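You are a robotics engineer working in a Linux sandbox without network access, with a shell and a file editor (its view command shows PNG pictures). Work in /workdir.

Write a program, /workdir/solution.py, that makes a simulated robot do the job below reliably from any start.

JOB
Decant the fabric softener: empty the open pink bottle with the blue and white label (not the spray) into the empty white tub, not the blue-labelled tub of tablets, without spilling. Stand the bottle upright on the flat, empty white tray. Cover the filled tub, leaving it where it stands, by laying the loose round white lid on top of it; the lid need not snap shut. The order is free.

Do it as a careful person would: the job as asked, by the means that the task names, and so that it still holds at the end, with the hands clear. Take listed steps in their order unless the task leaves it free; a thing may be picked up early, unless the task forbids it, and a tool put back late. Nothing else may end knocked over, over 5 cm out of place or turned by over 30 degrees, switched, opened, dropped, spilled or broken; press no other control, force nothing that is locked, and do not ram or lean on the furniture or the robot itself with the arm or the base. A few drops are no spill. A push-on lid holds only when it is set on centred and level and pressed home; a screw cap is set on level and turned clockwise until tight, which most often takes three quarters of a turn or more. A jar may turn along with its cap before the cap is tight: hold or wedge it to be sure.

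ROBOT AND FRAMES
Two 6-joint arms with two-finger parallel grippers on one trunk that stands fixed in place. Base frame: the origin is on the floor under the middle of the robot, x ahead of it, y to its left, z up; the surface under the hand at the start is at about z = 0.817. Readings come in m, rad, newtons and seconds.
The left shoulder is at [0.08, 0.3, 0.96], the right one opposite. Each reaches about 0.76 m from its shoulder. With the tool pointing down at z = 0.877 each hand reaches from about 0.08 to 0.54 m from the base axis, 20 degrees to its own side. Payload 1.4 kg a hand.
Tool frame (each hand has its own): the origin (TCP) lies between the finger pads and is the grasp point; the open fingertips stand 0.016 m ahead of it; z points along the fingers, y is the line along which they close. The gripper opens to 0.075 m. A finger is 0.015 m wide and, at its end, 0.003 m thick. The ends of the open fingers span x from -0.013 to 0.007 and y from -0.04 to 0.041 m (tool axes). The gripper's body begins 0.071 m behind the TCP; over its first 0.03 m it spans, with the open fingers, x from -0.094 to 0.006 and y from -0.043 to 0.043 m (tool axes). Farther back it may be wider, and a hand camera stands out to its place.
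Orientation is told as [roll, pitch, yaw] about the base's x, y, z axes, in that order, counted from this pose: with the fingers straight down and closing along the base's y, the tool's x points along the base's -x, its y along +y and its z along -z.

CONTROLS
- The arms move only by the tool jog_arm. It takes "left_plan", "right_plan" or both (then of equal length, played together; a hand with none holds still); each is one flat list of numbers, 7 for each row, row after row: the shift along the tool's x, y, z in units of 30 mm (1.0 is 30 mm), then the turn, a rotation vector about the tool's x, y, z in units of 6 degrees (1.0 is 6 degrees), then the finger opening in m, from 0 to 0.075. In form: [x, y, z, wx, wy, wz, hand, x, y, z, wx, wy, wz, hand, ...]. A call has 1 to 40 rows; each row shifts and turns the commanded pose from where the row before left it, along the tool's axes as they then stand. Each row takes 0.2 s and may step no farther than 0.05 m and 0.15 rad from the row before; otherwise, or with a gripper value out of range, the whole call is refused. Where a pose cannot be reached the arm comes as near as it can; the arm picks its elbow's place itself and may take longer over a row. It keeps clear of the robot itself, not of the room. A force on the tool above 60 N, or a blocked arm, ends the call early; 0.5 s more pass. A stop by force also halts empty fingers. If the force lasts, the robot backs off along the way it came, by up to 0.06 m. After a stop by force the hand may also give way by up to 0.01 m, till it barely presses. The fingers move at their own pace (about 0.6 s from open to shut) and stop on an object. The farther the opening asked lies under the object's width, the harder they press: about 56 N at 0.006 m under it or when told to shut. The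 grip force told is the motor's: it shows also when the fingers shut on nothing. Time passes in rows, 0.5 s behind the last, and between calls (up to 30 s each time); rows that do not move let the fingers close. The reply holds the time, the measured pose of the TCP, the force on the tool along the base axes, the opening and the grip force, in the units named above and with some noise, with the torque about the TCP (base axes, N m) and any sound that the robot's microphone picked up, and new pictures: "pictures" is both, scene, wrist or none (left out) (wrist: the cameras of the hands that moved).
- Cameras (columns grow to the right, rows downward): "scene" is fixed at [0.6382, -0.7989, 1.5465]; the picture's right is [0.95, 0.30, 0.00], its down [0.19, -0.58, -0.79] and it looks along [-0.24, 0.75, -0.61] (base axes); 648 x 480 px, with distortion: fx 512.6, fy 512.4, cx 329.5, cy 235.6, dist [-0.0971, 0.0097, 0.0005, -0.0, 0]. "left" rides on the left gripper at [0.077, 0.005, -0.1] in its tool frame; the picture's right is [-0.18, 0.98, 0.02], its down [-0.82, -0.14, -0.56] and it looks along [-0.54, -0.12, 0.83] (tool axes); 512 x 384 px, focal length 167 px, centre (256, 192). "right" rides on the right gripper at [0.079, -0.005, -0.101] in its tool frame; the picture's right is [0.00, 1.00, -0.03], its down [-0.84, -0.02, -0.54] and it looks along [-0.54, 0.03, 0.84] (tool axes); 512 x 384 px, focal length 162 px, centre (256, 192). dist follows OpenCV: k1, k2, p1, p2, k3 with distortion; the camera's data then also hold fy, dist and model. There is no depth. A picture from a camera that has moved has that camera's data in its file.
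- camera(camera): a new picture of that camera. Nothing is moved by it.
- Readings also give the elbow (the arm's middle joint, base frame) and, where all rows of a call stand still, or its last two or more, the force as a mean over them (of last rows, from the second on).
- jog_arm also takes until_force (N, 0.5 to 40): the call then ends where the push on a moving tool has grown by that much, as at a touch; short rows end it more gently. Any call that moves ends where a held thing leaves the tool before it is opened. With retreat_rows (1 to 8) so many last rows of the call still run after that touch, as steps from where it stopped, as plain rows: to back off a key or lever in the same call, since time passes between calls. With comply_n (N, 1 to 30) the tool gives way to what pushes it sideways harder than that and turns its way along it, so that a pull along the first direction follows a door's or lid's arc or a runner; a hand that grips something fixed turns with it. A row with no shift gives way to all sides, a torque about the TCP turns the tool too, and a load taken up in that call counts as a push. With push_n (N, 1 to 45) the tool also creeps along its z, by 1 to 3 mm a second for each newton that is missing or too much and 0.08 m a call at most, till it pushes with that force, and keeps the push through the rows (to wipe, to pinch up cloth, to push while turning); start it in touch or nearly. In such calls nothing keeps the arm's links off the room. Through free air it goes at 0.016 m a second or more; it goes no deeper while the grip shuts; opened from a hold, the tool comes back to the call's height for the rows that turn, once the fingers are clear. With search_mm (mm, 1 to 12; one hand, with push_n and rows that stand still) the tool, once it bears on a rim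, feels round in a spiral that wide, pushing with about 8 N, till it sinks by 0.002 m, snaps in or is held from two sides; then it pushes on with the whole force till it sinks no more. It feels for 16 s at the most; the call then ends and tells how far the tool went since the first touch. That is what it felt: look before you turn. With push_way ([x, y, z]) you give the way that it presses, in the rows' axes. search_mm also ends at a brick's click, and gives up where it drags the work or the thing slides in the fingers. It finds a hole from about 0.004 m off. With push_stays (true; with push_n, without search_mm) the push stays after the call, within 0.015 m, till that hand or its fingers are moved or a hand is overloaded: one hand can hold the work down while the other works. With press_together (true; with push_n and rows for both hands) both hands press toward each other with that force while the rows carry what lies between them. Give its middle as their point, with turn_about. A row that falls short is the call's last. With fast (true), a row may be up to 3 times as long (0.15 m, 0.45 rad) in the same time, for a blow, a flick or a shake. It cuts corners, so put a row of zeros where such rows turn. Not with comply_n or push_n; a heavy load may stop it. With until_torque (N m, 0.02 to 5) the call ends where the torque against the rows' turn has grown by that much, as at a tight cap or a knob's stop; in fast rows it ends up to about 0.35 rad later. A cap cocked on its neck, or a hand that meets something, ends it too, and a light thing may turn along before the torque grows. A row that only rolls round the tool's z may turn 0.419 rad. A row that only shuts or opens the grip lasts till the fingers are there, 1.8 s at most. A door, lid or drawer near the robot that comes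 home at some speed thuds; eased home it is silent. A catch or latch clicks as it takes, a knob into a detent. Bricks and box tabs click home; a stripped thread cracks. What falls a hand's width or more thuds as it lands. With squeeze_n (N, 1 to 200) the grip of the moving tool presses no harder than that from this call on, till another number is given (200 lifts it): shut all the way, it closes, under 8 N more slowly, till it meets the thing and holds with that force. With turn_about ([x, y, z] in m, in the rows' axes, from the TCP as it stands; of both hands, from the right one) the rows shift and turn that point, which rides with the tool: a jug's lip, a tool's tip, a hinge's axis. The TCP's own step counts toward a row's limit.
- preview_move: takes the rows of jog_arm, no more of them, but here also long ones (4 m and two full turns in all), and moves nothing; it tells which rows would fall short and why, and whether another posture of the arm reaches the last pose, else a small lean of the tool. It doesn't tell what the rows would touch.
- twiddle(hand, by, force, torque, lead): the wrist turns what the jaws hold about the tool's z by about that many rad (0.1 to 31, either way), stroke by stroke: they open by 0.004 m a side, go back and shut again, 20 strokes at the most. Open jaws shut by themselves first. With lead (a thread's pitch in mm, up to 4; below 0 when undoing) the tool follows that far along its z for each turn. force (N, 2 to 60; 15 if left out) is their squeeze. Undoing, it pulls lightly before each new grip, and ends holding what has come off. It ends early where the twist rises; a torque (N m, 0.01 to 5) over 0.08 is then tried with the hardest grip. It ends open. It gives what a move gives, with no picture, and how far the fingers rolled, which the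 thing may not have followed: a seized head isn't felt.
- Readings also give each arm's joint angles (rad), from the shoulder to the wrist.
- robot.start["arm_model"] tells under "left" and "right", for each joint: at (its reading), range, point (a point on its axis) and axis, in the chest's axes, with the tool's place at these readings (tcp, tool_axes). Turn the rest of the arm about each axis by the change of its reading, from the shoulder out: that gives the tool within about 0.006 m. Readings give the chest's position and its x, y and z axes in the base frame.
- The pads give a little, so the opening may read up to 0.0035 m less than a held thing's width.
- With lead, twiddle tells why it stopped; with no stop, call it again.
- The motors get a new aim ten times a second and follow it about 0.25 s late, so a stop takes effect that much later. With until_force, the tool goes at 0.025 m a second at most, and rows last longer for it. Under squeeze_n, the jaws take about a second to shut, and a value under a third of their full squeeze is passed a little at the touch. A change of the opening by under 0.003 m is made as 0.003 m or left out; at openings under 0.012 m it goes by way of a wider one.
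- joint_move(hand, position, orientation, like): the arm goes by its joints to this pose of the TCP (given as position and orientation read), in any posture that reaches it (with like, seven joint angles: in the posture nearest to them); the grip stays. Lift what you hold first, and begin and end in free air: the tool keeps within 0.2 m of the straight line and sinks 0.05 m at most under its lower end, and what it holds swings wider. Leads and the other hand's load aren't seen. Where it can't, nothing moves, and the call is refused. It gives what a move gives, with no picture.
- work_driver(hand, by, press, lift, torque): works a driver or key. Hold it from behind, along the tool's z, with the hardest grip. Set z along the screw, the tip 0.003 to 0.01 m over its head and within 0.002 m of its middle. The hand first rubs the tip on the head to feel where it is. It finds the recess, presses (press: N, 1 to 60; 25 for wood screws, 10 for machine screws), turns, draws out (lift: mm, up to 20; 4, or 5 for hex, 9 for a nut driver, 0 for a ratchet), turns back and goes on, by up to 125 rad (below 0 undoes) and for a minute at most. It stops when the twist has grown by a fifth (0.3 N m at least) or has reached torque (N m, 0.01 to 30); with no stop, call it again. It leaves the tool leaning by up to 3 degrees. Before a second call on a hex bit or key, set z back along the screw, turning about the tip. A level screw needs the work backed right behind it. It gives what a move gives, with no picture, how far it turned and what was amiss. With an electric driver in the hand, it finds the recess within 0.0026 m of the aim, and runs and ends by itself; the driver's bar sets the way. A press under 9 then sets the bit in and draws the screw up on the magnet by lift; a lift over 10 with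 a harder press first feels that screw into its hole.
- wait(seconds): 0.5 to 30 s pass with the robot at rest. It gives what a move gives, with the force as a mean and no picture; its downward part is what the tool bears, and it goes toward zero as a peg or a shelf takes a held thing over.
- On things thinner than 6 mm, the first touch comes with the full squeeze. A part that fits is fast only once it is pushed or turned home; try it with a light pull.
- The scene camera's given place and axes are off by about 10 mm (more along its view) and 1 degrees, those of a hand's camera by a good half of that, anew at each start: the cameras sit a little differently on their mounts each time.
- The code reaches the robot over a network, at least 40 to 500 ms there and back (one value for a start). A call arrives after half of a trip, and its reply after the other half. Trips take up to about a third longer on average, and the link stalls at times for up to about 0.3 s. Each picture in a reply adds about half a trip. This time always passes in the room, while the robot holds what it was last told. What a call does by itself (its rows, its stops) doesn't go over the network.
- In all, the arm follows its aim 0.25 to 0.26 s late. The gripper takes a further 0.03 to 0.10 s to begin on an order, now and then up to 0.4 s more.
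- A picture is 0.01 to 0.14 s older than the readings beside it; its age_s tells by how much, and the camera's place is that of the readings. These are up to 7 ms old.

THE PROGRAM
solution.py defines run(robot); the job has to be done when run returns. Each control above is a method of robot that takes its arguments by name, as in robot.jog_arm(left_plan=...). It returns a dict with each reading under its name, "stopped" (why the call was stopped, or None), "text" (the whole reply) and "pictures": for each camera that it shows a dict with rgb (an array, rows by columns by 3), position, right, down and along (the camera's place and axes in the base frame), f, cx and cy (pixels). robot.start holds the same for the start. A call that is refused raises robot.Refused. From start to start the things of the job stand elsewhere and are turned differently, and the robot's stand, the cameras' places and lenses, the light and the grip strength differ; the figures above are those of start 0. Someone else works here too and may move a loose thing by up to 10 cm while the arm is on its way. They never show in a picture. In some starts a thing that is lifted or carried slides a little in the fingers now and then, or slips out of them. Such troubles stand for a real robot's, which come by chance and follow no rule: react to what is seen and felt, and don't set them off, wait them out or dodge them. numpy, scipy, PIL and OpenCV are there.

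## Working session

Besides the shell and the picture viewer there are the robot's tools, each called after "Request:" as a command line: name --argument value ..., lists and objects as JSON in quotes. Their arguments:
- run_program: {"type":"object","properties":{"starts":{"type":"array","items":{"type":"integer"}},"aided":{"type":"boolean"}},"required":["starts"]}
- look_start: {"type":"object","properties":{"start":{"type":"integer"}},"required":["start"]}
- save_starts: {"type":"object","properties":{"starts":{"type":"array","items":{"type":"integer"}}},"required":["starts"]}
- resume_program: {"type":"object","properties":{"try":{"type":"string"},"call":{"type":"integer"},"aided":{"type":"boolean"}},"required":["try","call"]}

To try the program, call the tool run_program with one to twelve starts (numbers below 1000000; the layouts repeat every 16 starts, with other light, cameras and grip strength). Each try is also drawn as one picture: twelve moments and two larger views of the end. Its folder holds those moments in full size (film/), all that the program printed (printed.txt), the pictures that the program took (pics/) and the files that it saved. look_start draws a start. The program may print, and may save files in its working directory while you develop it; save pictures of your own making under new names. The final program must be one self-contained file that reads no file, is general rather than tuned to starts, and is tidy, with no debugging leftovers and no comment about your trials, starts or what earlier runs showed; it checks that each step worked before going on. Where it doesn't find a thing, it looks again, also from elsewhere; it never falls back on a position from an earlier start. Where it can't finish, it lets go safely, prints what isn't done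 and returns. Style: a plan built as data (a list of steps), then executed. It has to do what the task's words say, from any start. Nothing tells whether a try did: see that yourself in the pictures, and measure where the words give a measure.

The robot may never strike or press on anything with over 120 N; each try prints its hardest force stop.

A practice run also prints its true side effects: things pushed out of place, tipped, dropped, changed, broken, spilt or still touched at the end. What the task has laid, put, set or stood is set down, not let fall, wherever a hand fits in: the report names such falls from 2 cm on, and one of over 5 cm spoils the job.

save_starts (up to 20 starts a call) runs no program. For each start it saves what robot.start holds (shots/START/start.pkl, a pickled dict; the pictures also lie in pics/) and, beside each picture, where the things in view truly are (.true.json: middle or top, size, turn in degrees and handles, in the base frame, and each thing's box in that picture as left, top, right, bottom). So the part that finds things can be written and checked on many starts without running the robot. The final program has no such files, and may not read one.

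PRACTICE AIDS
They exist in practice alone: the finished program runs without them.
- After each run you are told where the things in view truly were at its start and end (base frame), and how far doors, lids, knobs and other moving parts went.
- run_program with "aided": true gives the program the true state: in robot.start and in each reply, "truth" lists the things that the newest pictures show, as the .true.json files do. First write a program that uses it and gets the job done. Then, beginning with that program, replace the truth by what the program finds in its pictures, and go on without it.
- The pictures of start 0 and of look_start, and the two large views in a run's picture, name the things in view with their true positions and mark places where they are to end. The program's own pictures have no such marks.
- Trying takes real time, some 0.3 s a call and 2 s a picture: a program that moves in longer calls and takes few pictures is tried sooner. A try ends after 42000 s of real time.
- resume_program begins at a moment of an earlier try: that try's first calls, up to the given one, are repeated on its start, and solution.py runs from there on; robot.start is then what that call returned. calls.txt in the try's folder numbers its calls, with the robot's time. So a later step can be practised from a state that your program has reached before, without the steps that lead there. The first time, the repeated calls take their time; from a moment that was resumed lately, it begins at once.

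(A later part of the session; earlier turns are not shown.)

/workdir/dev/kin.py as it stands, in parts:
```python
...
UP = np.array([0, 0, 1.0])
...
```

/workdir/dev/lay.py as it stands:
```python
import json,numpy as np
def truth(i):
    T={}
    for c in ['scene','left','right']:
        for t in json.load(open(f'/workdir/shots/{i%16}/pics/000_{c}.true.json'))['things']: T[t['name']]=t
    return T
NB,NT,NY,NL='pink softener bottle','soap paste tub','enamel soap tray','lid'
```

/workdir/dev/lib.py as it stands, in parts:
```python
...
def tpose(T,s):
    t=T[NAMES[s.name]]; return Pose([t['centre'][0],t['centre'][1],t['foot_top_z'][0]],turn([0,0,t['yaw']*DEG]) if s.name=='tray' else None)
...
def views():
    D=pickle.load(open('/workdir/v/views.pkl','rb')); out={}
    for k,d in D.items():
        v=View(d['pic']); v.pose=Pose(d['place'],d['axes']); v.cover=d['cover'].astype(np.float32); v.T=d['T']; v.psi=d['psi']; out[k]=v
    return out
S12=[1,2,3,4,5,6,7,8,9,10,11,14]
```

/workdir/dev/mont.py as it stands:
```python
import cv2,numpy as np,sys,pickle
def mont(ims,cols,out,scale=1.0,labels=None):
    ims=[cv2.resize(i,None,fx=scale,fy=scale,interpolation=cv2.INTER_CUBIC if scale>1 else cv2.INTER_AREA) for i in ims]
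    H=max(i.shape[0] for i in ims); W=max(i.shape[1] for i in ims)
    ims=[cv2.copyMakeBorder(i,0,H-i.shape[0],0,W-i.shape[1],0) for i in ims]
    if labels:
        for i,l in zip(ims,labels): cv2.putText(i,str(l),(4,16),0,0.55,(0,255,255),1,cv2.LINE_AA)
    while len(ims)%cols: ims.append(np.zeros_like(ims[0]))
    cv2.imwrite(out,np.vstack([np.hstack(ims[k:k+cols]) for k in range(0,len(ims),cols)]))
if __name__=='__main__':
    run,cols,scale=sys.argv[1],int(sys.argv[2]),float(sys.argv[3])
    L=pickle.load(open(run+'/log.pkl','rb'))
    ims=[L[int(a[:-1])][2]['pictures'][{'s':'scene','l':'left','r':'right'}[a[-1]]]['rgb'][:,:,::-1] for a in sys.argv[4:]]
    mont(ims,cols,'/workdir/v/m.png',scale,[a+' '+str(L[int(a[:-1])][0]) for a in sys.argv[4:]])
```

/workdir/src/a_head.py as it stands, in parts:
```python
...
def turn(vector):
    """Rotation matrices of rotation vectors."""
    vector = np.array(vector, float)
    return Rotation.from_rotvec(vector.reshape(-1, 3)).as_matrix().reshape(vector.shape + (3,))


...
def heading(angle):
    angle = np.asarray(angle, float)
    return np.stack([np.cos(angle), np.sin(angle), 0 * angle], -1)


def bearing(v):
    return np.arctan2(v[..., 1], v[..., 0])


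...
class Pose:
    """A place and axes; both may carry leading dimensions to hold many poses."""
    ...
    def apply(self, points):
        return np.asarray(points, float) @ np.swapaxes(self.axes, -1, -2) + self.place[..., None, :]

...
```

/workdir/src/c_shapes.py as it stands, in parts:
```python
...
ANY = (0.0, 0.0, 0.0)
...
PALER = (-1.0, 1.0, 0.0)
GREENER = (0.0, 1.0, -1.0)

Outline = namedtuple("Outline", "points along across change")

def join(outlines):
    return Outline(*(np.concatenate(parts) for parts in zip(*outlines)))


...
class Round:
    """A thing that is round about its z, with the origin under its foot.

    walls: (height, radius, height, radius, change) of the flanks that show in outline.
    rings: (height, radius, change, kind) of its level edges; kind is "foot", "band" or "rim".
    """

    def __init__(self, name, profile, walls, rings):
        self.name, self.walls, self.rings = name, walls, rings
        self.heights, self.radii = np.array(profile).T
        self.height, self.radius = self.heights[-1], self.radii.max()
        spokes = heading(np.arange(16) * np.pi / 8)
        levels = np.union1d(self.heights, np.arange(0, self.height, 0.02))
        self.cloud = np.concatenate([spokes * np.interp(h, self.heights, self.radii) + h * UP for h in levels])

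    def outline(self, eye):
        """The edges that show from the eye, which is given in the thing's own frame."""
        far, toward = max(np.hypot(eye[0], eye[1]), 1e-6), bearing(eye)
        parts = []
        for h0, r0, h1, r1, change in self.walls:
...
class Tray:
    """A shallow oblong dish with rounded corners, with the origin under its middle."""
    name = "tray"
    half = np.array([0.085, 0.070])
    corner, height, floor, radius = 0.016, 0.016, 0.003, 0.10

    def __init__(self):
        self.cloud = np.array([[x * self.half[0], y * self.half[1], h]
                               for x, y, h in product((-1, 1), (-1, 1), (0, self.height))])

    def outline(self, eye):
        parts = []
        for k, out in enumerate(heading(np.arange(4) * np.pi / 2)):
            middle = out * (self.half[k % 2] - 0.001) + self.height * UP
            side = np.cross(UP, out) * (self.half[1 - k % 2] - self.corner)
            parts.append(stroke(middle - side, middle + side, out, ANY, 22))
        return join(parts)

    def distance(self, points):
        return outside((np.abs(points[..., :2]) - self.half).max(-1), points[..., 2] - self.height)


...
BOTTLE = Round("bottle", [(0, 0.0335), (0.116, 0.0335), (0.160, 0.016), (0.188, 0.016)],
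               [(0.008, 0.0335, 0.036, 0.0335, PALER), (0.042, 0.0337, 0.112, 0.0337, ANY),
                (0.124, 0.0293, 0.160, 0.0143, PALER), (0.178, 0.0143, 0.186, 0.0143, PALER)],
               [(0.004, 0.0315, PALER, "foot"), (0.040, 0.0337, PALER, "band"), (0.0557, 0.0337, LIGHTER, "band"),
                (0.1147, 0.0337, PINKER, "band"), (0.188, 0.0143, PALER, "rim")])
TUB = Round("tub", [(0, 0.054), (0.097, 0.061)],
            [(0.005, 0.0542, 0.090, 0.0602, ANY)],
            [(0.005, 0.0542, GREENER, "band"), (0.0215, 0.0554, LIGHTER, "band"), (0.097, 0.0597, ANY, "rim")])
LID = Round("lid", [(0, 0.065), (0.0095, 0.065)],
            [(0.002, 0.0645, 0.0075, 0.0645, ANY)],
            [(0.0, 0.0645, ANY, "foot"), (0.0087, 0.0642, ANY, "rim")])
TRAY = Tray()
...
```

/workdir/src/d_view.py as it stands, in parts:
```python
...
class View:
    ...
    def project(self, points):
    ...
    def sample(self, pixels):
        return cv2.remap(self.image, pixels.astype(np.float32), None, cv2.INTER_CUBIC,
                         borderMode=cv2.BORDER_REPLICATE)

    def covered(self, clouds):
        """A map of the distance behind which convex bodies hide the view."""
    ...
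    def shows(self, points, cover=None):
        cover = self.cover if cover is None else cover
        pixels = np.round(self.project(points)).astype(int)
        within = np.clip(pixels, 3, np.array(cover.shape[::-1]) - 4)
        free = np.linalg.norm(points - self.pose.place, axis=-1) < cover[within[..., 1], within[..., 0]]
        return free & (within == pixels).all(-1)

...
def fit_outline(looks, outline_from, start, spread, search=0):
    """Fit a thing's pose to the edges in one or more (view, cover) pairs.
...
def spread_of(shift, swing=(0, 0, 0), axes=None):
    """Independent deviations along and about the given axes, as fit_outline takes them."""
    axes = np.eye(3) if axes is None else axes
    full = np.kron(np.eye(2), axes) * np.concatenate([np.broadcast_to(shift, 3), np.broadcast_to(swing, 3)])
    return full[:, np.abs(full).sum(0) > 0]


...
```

```bash
cd /workdir && python3 - <<'E'
s=open('src/c_shapes.py').read()
s=s.replace('''    rings: (height, radius, change, kind) of its level edges; kind is "foot", "band" or "rim".
    """

    def __init__(self, name, profile, walls, rings):
        self.name, self.walls, self.rings = name, walls, rings
''','''    rings: (height, radius, change, kind) of its level edges; kind is "foot", "band" or "rim".
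    tints: (height, colour) of the coloured zones that tell it from other things.
    """
    yaws = (0.0,)

    def __init__(self, name, profile, walls, rings, tints=()):
        self.name, self.walls, self.rings, self.tints = name, walls, rings, tints
''')
s=s.replace('''(0.188, 0.0143, PALER, "rim")])''','''(0.188, 0.0143, PALER, "rim")],
               [(0.022, PINK), (0.048, BLUE), (0.128, PINK), (0.150, PINK)])''')
s=s.replace('''(0.097, 0.0597, ANY, "rim")])''','''(0.096, 0.0597, ANY, "rim")],
            [(0.013, GREEN)])''').replace('(0.005, 0.0542, GREENER','(0.0045, 0.0542, GREENER').replace('(0.0215, 0.0554','(0.021, 0.0554')
s=s.replace('''[(0.002, 0.0645, 0.0075, 0.0645, ANY)],
            [(0.0, 0.0645, ANY, "foot"), (0.0087, 0.0642, ANY, "rim")]''','''[(0.002, 0.0642, 0.0075, 0.064, ANY)],
            [(0.0, 0.064, ANY, "foot"), (0.0086, 0.0637, ANY, "rim")]''')
s=s.replace('''Outline = namedtuple''','''# Colours, as two tests on the logarithms of red, green and blue that both reach 1 on that colour.
PINK = ((3.0, -3.0, 0.0), (0.0, -12.0, 12.0))
BLUE = ((-2.5, 0.0, 2.5), (0.0, -3.5, 3.5))
GREEN = ((0.0, 2.5, -2.5), (-14.0, 14.0, 0.0))

Outline = namedtuple''')
s=s.replace('''    corner, height, floor, radius = 0.016, 0.016, 0.003, 0.10
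''','''    corner, height, floor, radius = 0.016, 0.015, 0.003, 0.10
    yaws, tints = np.arange(0, 180, 5) * DEG, ()
''')
open('src/c_shapes.py','w').write(s)
E
cat > src/e_find.py <<'E'
# ---------------------------------------------------------------- searching the counter

CELL = 0.003
PLAN_GRID = np.stack(np.meshgrid(np.arange(0.27, 0.93, CELL), np.arange(-0.66, 0.66, CELL), 0, indexing="ij"), -1)[:, :, 0]


def plan_colours(view, points):
    """Logarithms of the colours at a grid of points, and where they can be seen."""
    return np.log(np.maximum(view.sample(view.project(points)), 0) + 10), view.shows(points)


def tint_scores(view, thing, feet):
    """How well the colours agree with the thing standing at each of a grid of places, and where that shows."""
    colours, seen = plan_colours(view, PLAN_GRID[70:140:4, 70:-70:6] + feet[0, 0, 2] * UP)
    white = np.median(colours[seen], 0) - COUNTER_TINT if seen.sum() > 50 else 0
    toward = heading(bearing(view.pose.place - feet))
    scores, shown = [], []
    for height, colour in thing.tints:
        colours, seen = plan_colours(view, feet + height * UP + toward * np.interp(height, thing.heights, thing.radii))
        scores.append(np.where(seen, np.clip(((colours - white) @ np.transpose(colour)).min(-1), 0, 1), 1))
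        shown.append(seen)
    return np.min(scores, 0).astype(np.float32), np.mean(shown, 0) ** 2


COUNTER_TINT = np.array([0.05, 0.0, -0.08])


def rim_scores(view, thing, level):
    """For each yaw, how well the edges agree with the thing's rim over each place, and how much of it shows."""
    colours, seen = plan_colours(view, PLAN_GRID + (level + thing.height) * UP)
    light = colours.mean(-1)
    down, across = (cv2.Scharr(light, -1, *way) / 16 for way in ((0, 1), (1, 0)))
    power = (down ** 2 + across ** 2 + 0.03 ** 2) / np.maximum(seen, 1e-9, dtype=np.float32)
    fields = (down ** 2 - across ** 2) / power, 2 * down * across / power, seen.astype(np.float32)
    outline, reach = thing.outline(10 * UP), int(thing.radius / CELL) + 5
    top = outline.points[:, 2] > thing.height - 0.0015
    for axes in turn(np.outer(thing.yaws, UP)):
        cells = np.round((outline.points[top] @ axes.T)[:, :2] / CELL).astype(int) + reach
        angle = 2 * bearing(outline.across[top] @ axes.T)
        sums = []
        for field, weights in zip(fields, (np.cos(angle), np.sin(angle), np.ones(len(angle)))):
            kernel = np.zeros((2 * reach + 1,) * 2, np.float32)
            np.add.at(kernel, tuple(cells.T), weights / len(angle))
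            sums.append(cv2.filter2D(field, -1, cv2.GaussianBlur(kernel, (3, 3), 0.6), borderType=cv2.BORDER_CONSTANT))
        yield (sums[0] + sums[1]) / np.maximum(sums[2], 0.4), sums[2]


def likely_poses(views, thing, level, count=4):
    """The poses on the counter at which the views together look most like the thing."""
    slack = cv2.getStructuringElement(cv2.MORPH_ELLIPSE, (9, 9))
    total, weight = np.zeros((2, len(thing.yaws)) + PLAN_GRID.shape[:2])
    for view in views:
        clues = list(enumerate(rim_scores(view, thing, level))) if thing is not BOTTLE else []
        if thing.tints:
            scores, shown = tint_scores(view, thing, PLAN_GRID + level * UP)
            clues.append((0, (cv2.blur(scores, (3, 3)), 0.4 * shown)))
        for k, (scores, shown) in clues:
            total[k] += shown * cv2.GaussianBlur(cv2.dilate(scores, slack), (0, 0), 2)
            weight[k] += shown
    merit = total / (weight + 0.3)
    for _ in range(count):
        k, row, column = np.unravel_index(np.argmax(merit), merit.shape)
        yield Pose(PLAN_GRID[row, column] + level * UP, turn(thing.yaws[k] * UP))
        merit[:, max(row - 8, 0):row + 9, max(column - 8, 0):column + 9] = -1


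E
cat > dev/t7.py <<'E'
from lib import *
V=views()
for sh in (BOTTLE,TUB,LID,TRAY):
  for name,ks in (('all',[(2,'scene'),(3,'left'),(9,'right')]),('scene',[(2,'scene')]),('wrist',[(3,'left') if sh in(BOTTLE,TRAY) else (11,'right') if sh is LID else (9,'right')])):
    out=[]; t0=time.time()
    for s in S12:
        vs=[V[(s,*k)] for k in ks]; t=tpose(vs[0].T,sh); g=[gap(p.place,t.place) for p in likely_poses(vs,sh,0.817)]
        out.append('%d:%2.0f'%(np.argmin(g),min(g)*1000))
    print(sh.name,name,' '.join(out),round((time.time()-t0)/12,2))
E
cd dev; python3 t7.py
```

```text
bottle all 0: 5 0:14 0: 6 0: 9 2:13 0: 8 0: 9 0: 2 0: 9 0:15 0:17 0: 5 0.34
bottle scene 0:11 0: 9 0: 7 0: 4 2:13 1:11 1:17 0:14 1:10 1:12 0:19 0:10 0.12
bottle wrist 3: 4 0:16 3: 4 0:16 0:20 1:11 0: 5 0:13 0:14 3:125 0:20 0:35 0.11
tub all 2:280 3:346 0: 4 3:11 3:10 0: 4 1: 3 3: 3 1:10 0:381 0:442 0: 9 0.23
tub scene 0:226 0:290 0: 4 2:441 3:13 0: 6 1: 4 2:12 0:16 2: 6 2:16 0:12 0.08
tub wrist 0:303 1:317 0: 9 0: 6 2:325 3:308 3:374 0:14 0:12 1:325 3:389 3:411 0.08
lid all 0: 2 0: 3 0: 4 0: 7 0: 8 0: 5 0: 5 0:10 0: 7 0: 8 0: 1 0:10 0.11
lid scene 0: 7 0: 5 0: 6 1: 4 0:11 1: 9 0: 7 0:12 0:15 0: 8 0:15 0:93 0.04
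lid wrist 0: 1 0: 3 0: 4 0: 0 0: 4 0: 5 0: 1 0: 5 0: 1 0: 1 0: 3 0: 9 0.04
tray all 1:12 0: 6 0: 8 0: 3 0:10 0:18 3: 6 2: 4 0: 6 0: 2 0: 9 1: 5 2.14
tray scene 1:16 1:235 1:12 0: 6 2:16 2:270 2:182 2:369 0:21 2:204 1:19 0:305 0.73
tray wrist 1: 7 0: 9 0: 2 0:11 0: 6 0:10 0: 9 0: 7 0: 4 0: 6 0: 5 0:12 0.72
```

```bash
cd /workdir/dev; cat > t8.py <<'E'
from lib import *
V=views(); ims=[]
G=lambda a:cv2.cvtColor(np.clip(a*255,0,255).astype(np.uint8),cv2.COLOR_GRAY2BGR)[::-1,::-1]
for k in [(1,2,'scene'),(1,9,'right'),(5,2,'scene'),(11,3,'left')]:
    v=V[k]; c,seen=plan_colours(v,PLAN_GRID+(0.817+0.097)*UP); ims.append((np.clip(np.exp(c)-10,0,255)*seen[...,None]).astype(np.uint8)[::-1,::-1,::-1].copy())
    ims.append(G(next(rim_scores(v,TUB,0.817))[0]))
    for sh in (TUB,BOTTLE): a,b=tint_scores(v,sh,PLAN_GRID+0.817*UP); ims.append(G(a*b))
mont(ims,4,'/workdir/v/m.png')
for sh in (BOTTLE,TUB):
  for ks in ([(2,'scene')],[(3,'left'),(9,'right'),(6,'left')]):
    C=[]
    for s in S12:
      for k in ks:
        v=V[(s,*k)]; f=fit_outline([(v,None)],sh.outline,tpose(v.T,sh),spread_of(0.01),search=1000)
        if f.support<0.55 or f.shown<0.8: continue
        colours, seen = plan_colours(v, PLAN_GRID[70:140:4, 70:-70:6] + 0.817 * UP); w=np.median(colours[seen],0)
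        tw=heading(bearing(v.pose.place-f.pose.place)); P=np.array([[f.pose.place+h*UP+tw*np.interp(h,sh.heights,sh.radii) for h,_ in sh.tints]])
        c=plan_colours(v,P)[0][0]-w; C.append(np.c_[c[:,0]-c[:,1],c[:,2]-c[:,1],c[:,1]].ravel())
    print(sh.name,len(C)); print(np.percentile(C,[0,10,50,90,100],axis=0))
E
python3 t8.py
```

```text
bottle 12
[[ 0.43  0.11 -0.9  -0.41  0.43 -1.09  0.39  0.19 -0.71  0.39  0.2  -0.71]
 [ 0.43  0.13 -0.86 -0.28  0.44 -1.07  0.41  0.21 -0.7   0.4   0.2  -0.7 ]
 [ 0.48  0.23 -0.67 -0.21  0.5  -0.91  0.49  0.28 -0.49  0.5   0.28 -0.5 ]
 [ 0.53  0.3  -0.52 -0.15  0.59 -0.81  0.54  0.32 -0.23  0.54  0.32 -0.24]
 [ 0.57  0.33 -0.46 -0.14  0.67 -0.76  0.59  0.36 -0.22  0.6   0.36 -0.22]]
bottle 32
[[ 0.03 -0.   -1.   -1.01  0.1  -1.35  0.45  0.14 -0.89  0.43  0.15 -0.86]
 [ 0.44  0.15 -0.96 -0.54  0.23 -1.23  0.46  0.21 -0.8   0.47  0.22 -0.77]
 [ 0.49  0.22 -0.81 -0.21  0.47 -1.12  0.51  0.26 -0.73  0.51  0.26 -0.71]
 [ 0.54  0.27 -0.57 -0.1   0.71 -0.5   0.57  0.32 -0.62  0.56  0.32 -0.62]
 [ 0.6   0.32 -0.13 -0.04  0.76 -0.06  0.63  0.35 -0.58  0.61  0.36 -0.57]]
tub 12
[[-0.12 -0.3  -0.81]
 [-0.12 -0.28 -0.8 ]
 [-0.07 -0.24 -0.62]
 [-0.05 -0.15 -0.44]
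 [-0.03 -0.12 -0.38]]
tub 30
[[-0.16 -0.39 -1.18]
 [-0.13 -0.36 -0.98]
 [-0.09 -0.29 -0.82]
 [-0.04 -0.16 -0.6 ]
 [-0.02 -0.05 -0.25]]
```

View /workdir/v/m.png

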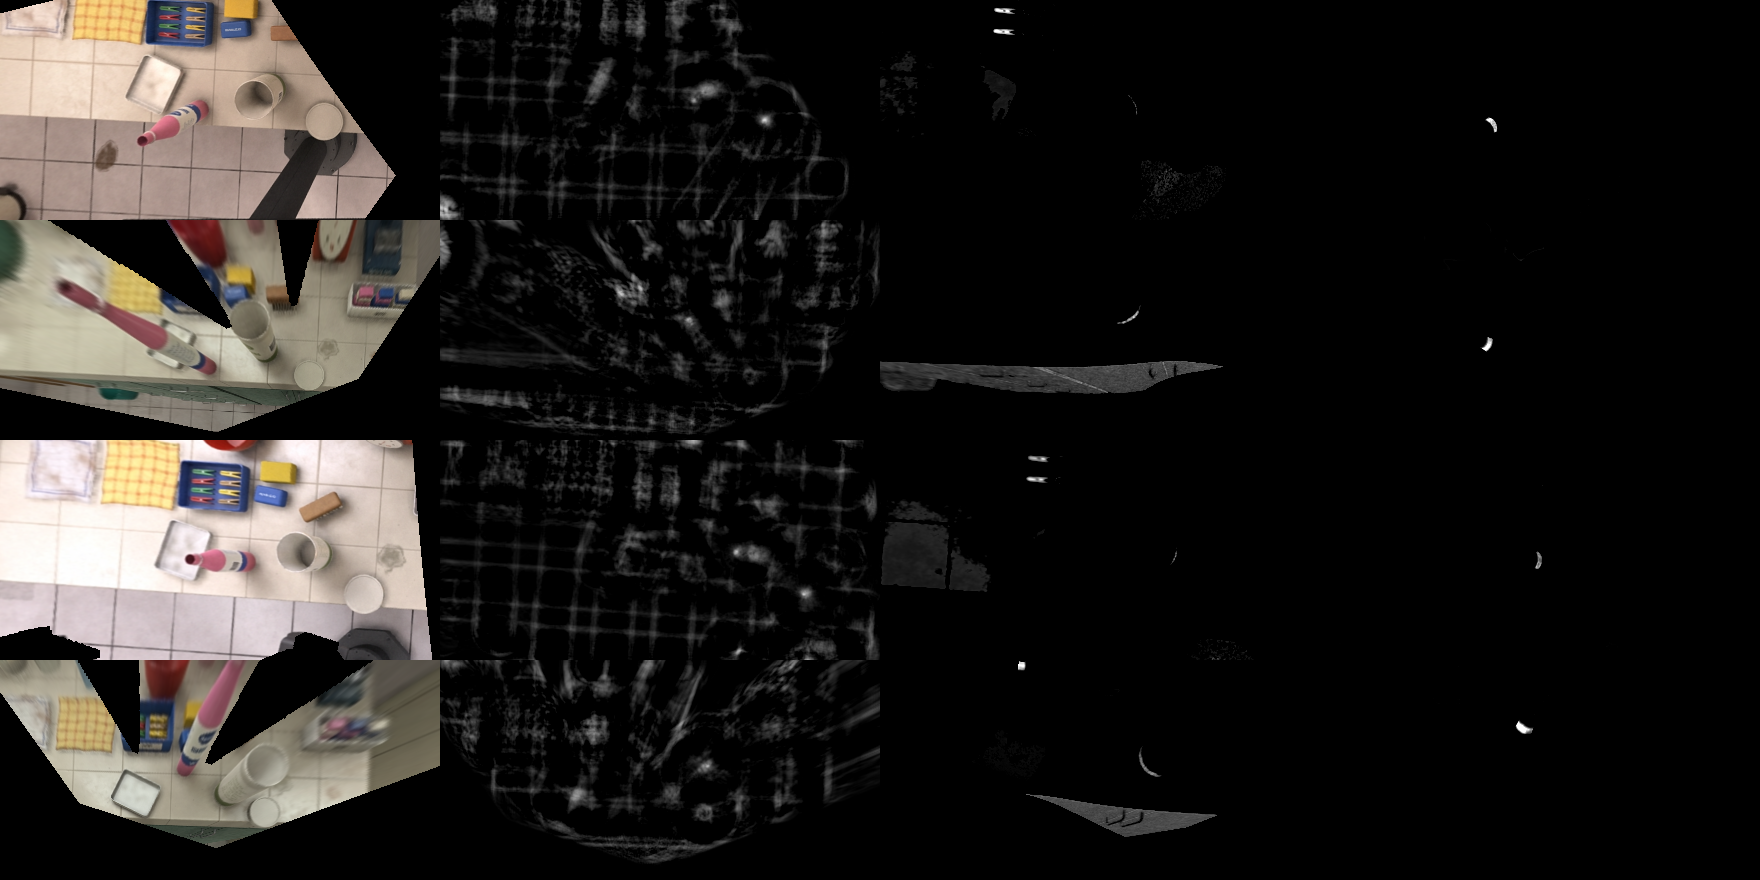

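```bash
cd /workdir && python3 - <<'E'
s=open('src/c_shapes.py').read()
a=s.index('# Colours, as two'); b=s.index('Outline = namedtuple')
s=s[:a]+'''# Colours, as tests on the logarithms of red, green and blue, less the counter's, that all reach 1 on that colour.
PINK = ((2.5, -2.5, 0.0), (0.0, -8.0, 8.0))
BLUE = ((-2.0, 0.0, 2.0), (0.0, -3.0, 3.0))
GREEN = ((0.0, 6.0, -6.0), (-25.0, 25.0, 0.0), (0.0, -2.5, 0.0))

'''+s[b:]
open('src/c_shapes.py','w').write(s)
E
cat > src/e_find.py <<'E'
# ---------------------------------------------------------------- searching the counter

CELL = 0.003
PLAN_GRID = np.moveaxis(np.mgrid[0.30:0.93:CELL, -0.66:0.66:CELL, 0:1], 0, -1)[:, :, 0]


def plan_colours(view, points, cover):
    """Logarithms of the colours at a grid of points, and where they can be seen."""
    return np.log(np.maximum(view.sample(view.project(points)), 0) + 10), view.shows(points, cover)


def colour_match(view, cover, points, colour, level):
    """How well a colour matches at a grid of points, judged against the counter, and where they can be seen."""
    counter, seen = plan_colours(view, PLAN_GRID[60:130:4, ::6] + level * UP, cover)
    white = np.median(counter[seen] if seen.sum() > 50 else np.log(view.image + 10).reshape(-1, 3), 0)
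    colours, seen = plan_colours(view, points, cover)
    return np.clip(((colours - white) @ np.transpose(colour)).min(-1), 0, 1), seen


def tint_scores(view, cover, thing, feet):
    """How well the colours agree with the thing standing at each of a grid of places, and how much of it shows."""
    scores, shown = [], []
    for toward in heading(bearing(view.pose.place - feet) + np.reshape([-0.4, 0.4], (2, 1, 1))):
        zones = [colour_match(view, cover, feet + height * UP + toward * np.interp(height, thing.heights, thing.radii),
                              colour, feet[0, 0, 2]) for height, colour in thing.tints]
        shown.append(np.mean([seen for _, seen in zones], 0) ** 3)
        scores.append(np.min([np.where(seen, match, 1) for match, seen in zones], 0) * shown[-1])
    return np.mean(scores, 0), np.mean(shown, 0)


def rim_scores(view, cover, thing, level):
    """For each yaw, how well the edges agree with the thing's rim over each place, and how much of it shows."""
    colours, seen = plan_colours(view, PLAN_GRID + (level + thing.height) * UP, cover)
    down, across = (cv2.Scharr(colours.mean(-1), -1, *way) / 16 * seen for way in ((0, 1), (1, 0)))
    power = down ** 2 + across ** 2
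    busy = cv2.blur(power / (power + 0.1 ** 2), (23, 23))
    power += 0.03 ** 2
    outline, reach = thing.outline(10 * UP), int(thing.radius / CELL) + 5
    top = outline.points[:, 2] > thing.height - 0.0015

    def gather(field, cells, weights):
        kernel = np.zeros((2 * reach + 1,) * 2, np.float32)
        np.add.at(kernel, tuple(cells.T), weights / len(cells))
        return cv2.filter2D(field, -1, cv2.GaussianBlur(kernel, (3, 3), 0.6), borderType=cv2.BORDER_CONSTANT)

    for yaw in thing.yaws:
        cells = np.round((outline.points[top] @ turn(-yaw * UP))[:, :2] / CELL).astype(int) + reach
        angle = 2 * (bearing(outline.across[top]) + yaw)
        if yaw == 0:
            shown = gather(seen.astype(np.float32), cells, 1.0)
        yield (gather((down ** 2 - across ** 2) / power, cells, np.cos(angle))
               + gather(2 * down * across / power, cells, np.sin(angle)) - 0.5 * busy), shown


def likely_poses(looks, thing, level, allowed, count=4):
    """The allowed poses on the counter at which the (view, cover) pairs together look most like the thing."""
    slack = cv2.getStructuringElement(cv2.MORPH_ELLIPSE, (9, 9))
    total, weight = np.zeros((2, len(thing.yaws)) + PLAN_GRID.shape[:2])
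    for view, cover in looks:
        clues = list(enumerate(rim_scores(view, cover, thing, level))) if thing is not BOTTLE else []
        if thing.tints:
            clues.append((0, 0.7 * np.array(tint_scores(view, cover, thing, PLAN_GRID + level * UP))))
        for k, (scores, shown) in clues:
            total[k] += cv2.GaussianBlur(cv2.dilate(scores, slack), (0, 0), 2)
            weight[k] += shown
    merit = np.where(allowed, total / (weight + 0.3), -1)
    for _ in range(count):
        k, row, column = np.unravel_index(np.argmax(merit), merit.shape)
        yield Pose(PLAN_GRID[row, column] + level * UP, turn(thing.yaws[k] * UP))
        merit[:, max(row - 8, 0):row + 9, max(column - 8, 0):column + 9] = -1


E
cat > dev/t7.py <<'E'
from lib import *
V=views()
for sh in (BOTTLE,TUB,LID,TRAY):
  for name,ks in (('all',[(2,'scene'),(3,'left'),(9,'right')]),('scene',[(2,'scene')]),('wrist',[(3,'left') if sh in(BOTTLE,TRAY) else (11,'right') if sh is LID else (9,'right')])):
    out=[]; t0=time.time()
    for s in S12:
        vs=[V[(s,*k)] for k in ks]; t=tpose(vs[0].T,sh)
        lk=[(v,v.covered([tpose(v.T,o).apply(o.cloud) for o in (BOTTLE,TUB)[:(BOTTLE,TUB,LID,TRAY).index(sh)]])) for v in vs]
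        g=[gap(p.place,t.place) for p in likely_poses(lk,sh,0.817,True)]
        out.append('%d:%2.0f'%(np.argmin(g),min(g)*1000))
    print(sh.name,name,' '.join(out),round((time.time()-t0)/12,2))
E
cd dev; python3 t7.py
```

```text
bottle all 0: 4 0:15 0: 7 0: 9 0: 8 0: 5 0: 2 0: 4 0: 9 0: 9 0:11 0: 8 0.51
bottle scene 0:10 0: 8 0: 3 0: 4 0:13 0: 9 0: 6 0: 6 1:12 0:12 0:16 0: 8 0.19
bottle wrist 0: 2 0:13 0: 3 0:14 0:13 0: 1 0: 6 0: 7 0: 4 0:18 0:20 2:24 0.16
tub all 0: 1 1: 9 0: 2 0:12 0:10 0: 4 0: 3 1: 8 1:12 0:10 0: 5 0:13 0.26
tub scene 1: 5 2:11 0: 7 0: 4 0:13 0:13 0: 4 0:10 0:17 0:11 1:16 0:12 0.09
tub wrist 0:13 3:17 3:11 0: 6 2:11 0: 8 2: 4 0:16 0:15 1:451 1: 8 1:13 0.09
lid all 0: 2 0: 3 0: 6 0: 7 0: 8 0: 5 0: 5 0:14 0: 7 1: 7 0: 1 1: 6 0.11
lid scene 0: 7 0: 5 0: 9 1: 4 0:11 0:15 0: 7 1:12 1:15 0: 8 0:15 2: 5 0.04
lid wrist 0: 1 0: 3 0: 4 0: 0 0: 4 0: 5 0: 1 1: 5 0: 1 0: 1 0: 2 1: 9 0.04
tray all 0:18 0: 6 0: 8 0: 4 0:12 0:18 0: 4 0: 8 0: 8 0: 7 0: 9 0: 1 1.4
tray scene 1:27 3: 7 1:12 0: 8 1:16 2:455 3:18 0:209 0:196 3:204 1:16 1:305 0.5
tray wrist 1: 7 0: 9 0:14 0:14 0: 6 0: 9 0:18 0: 7 0: 4 0: 6 0:12 1: 9 0.49
```

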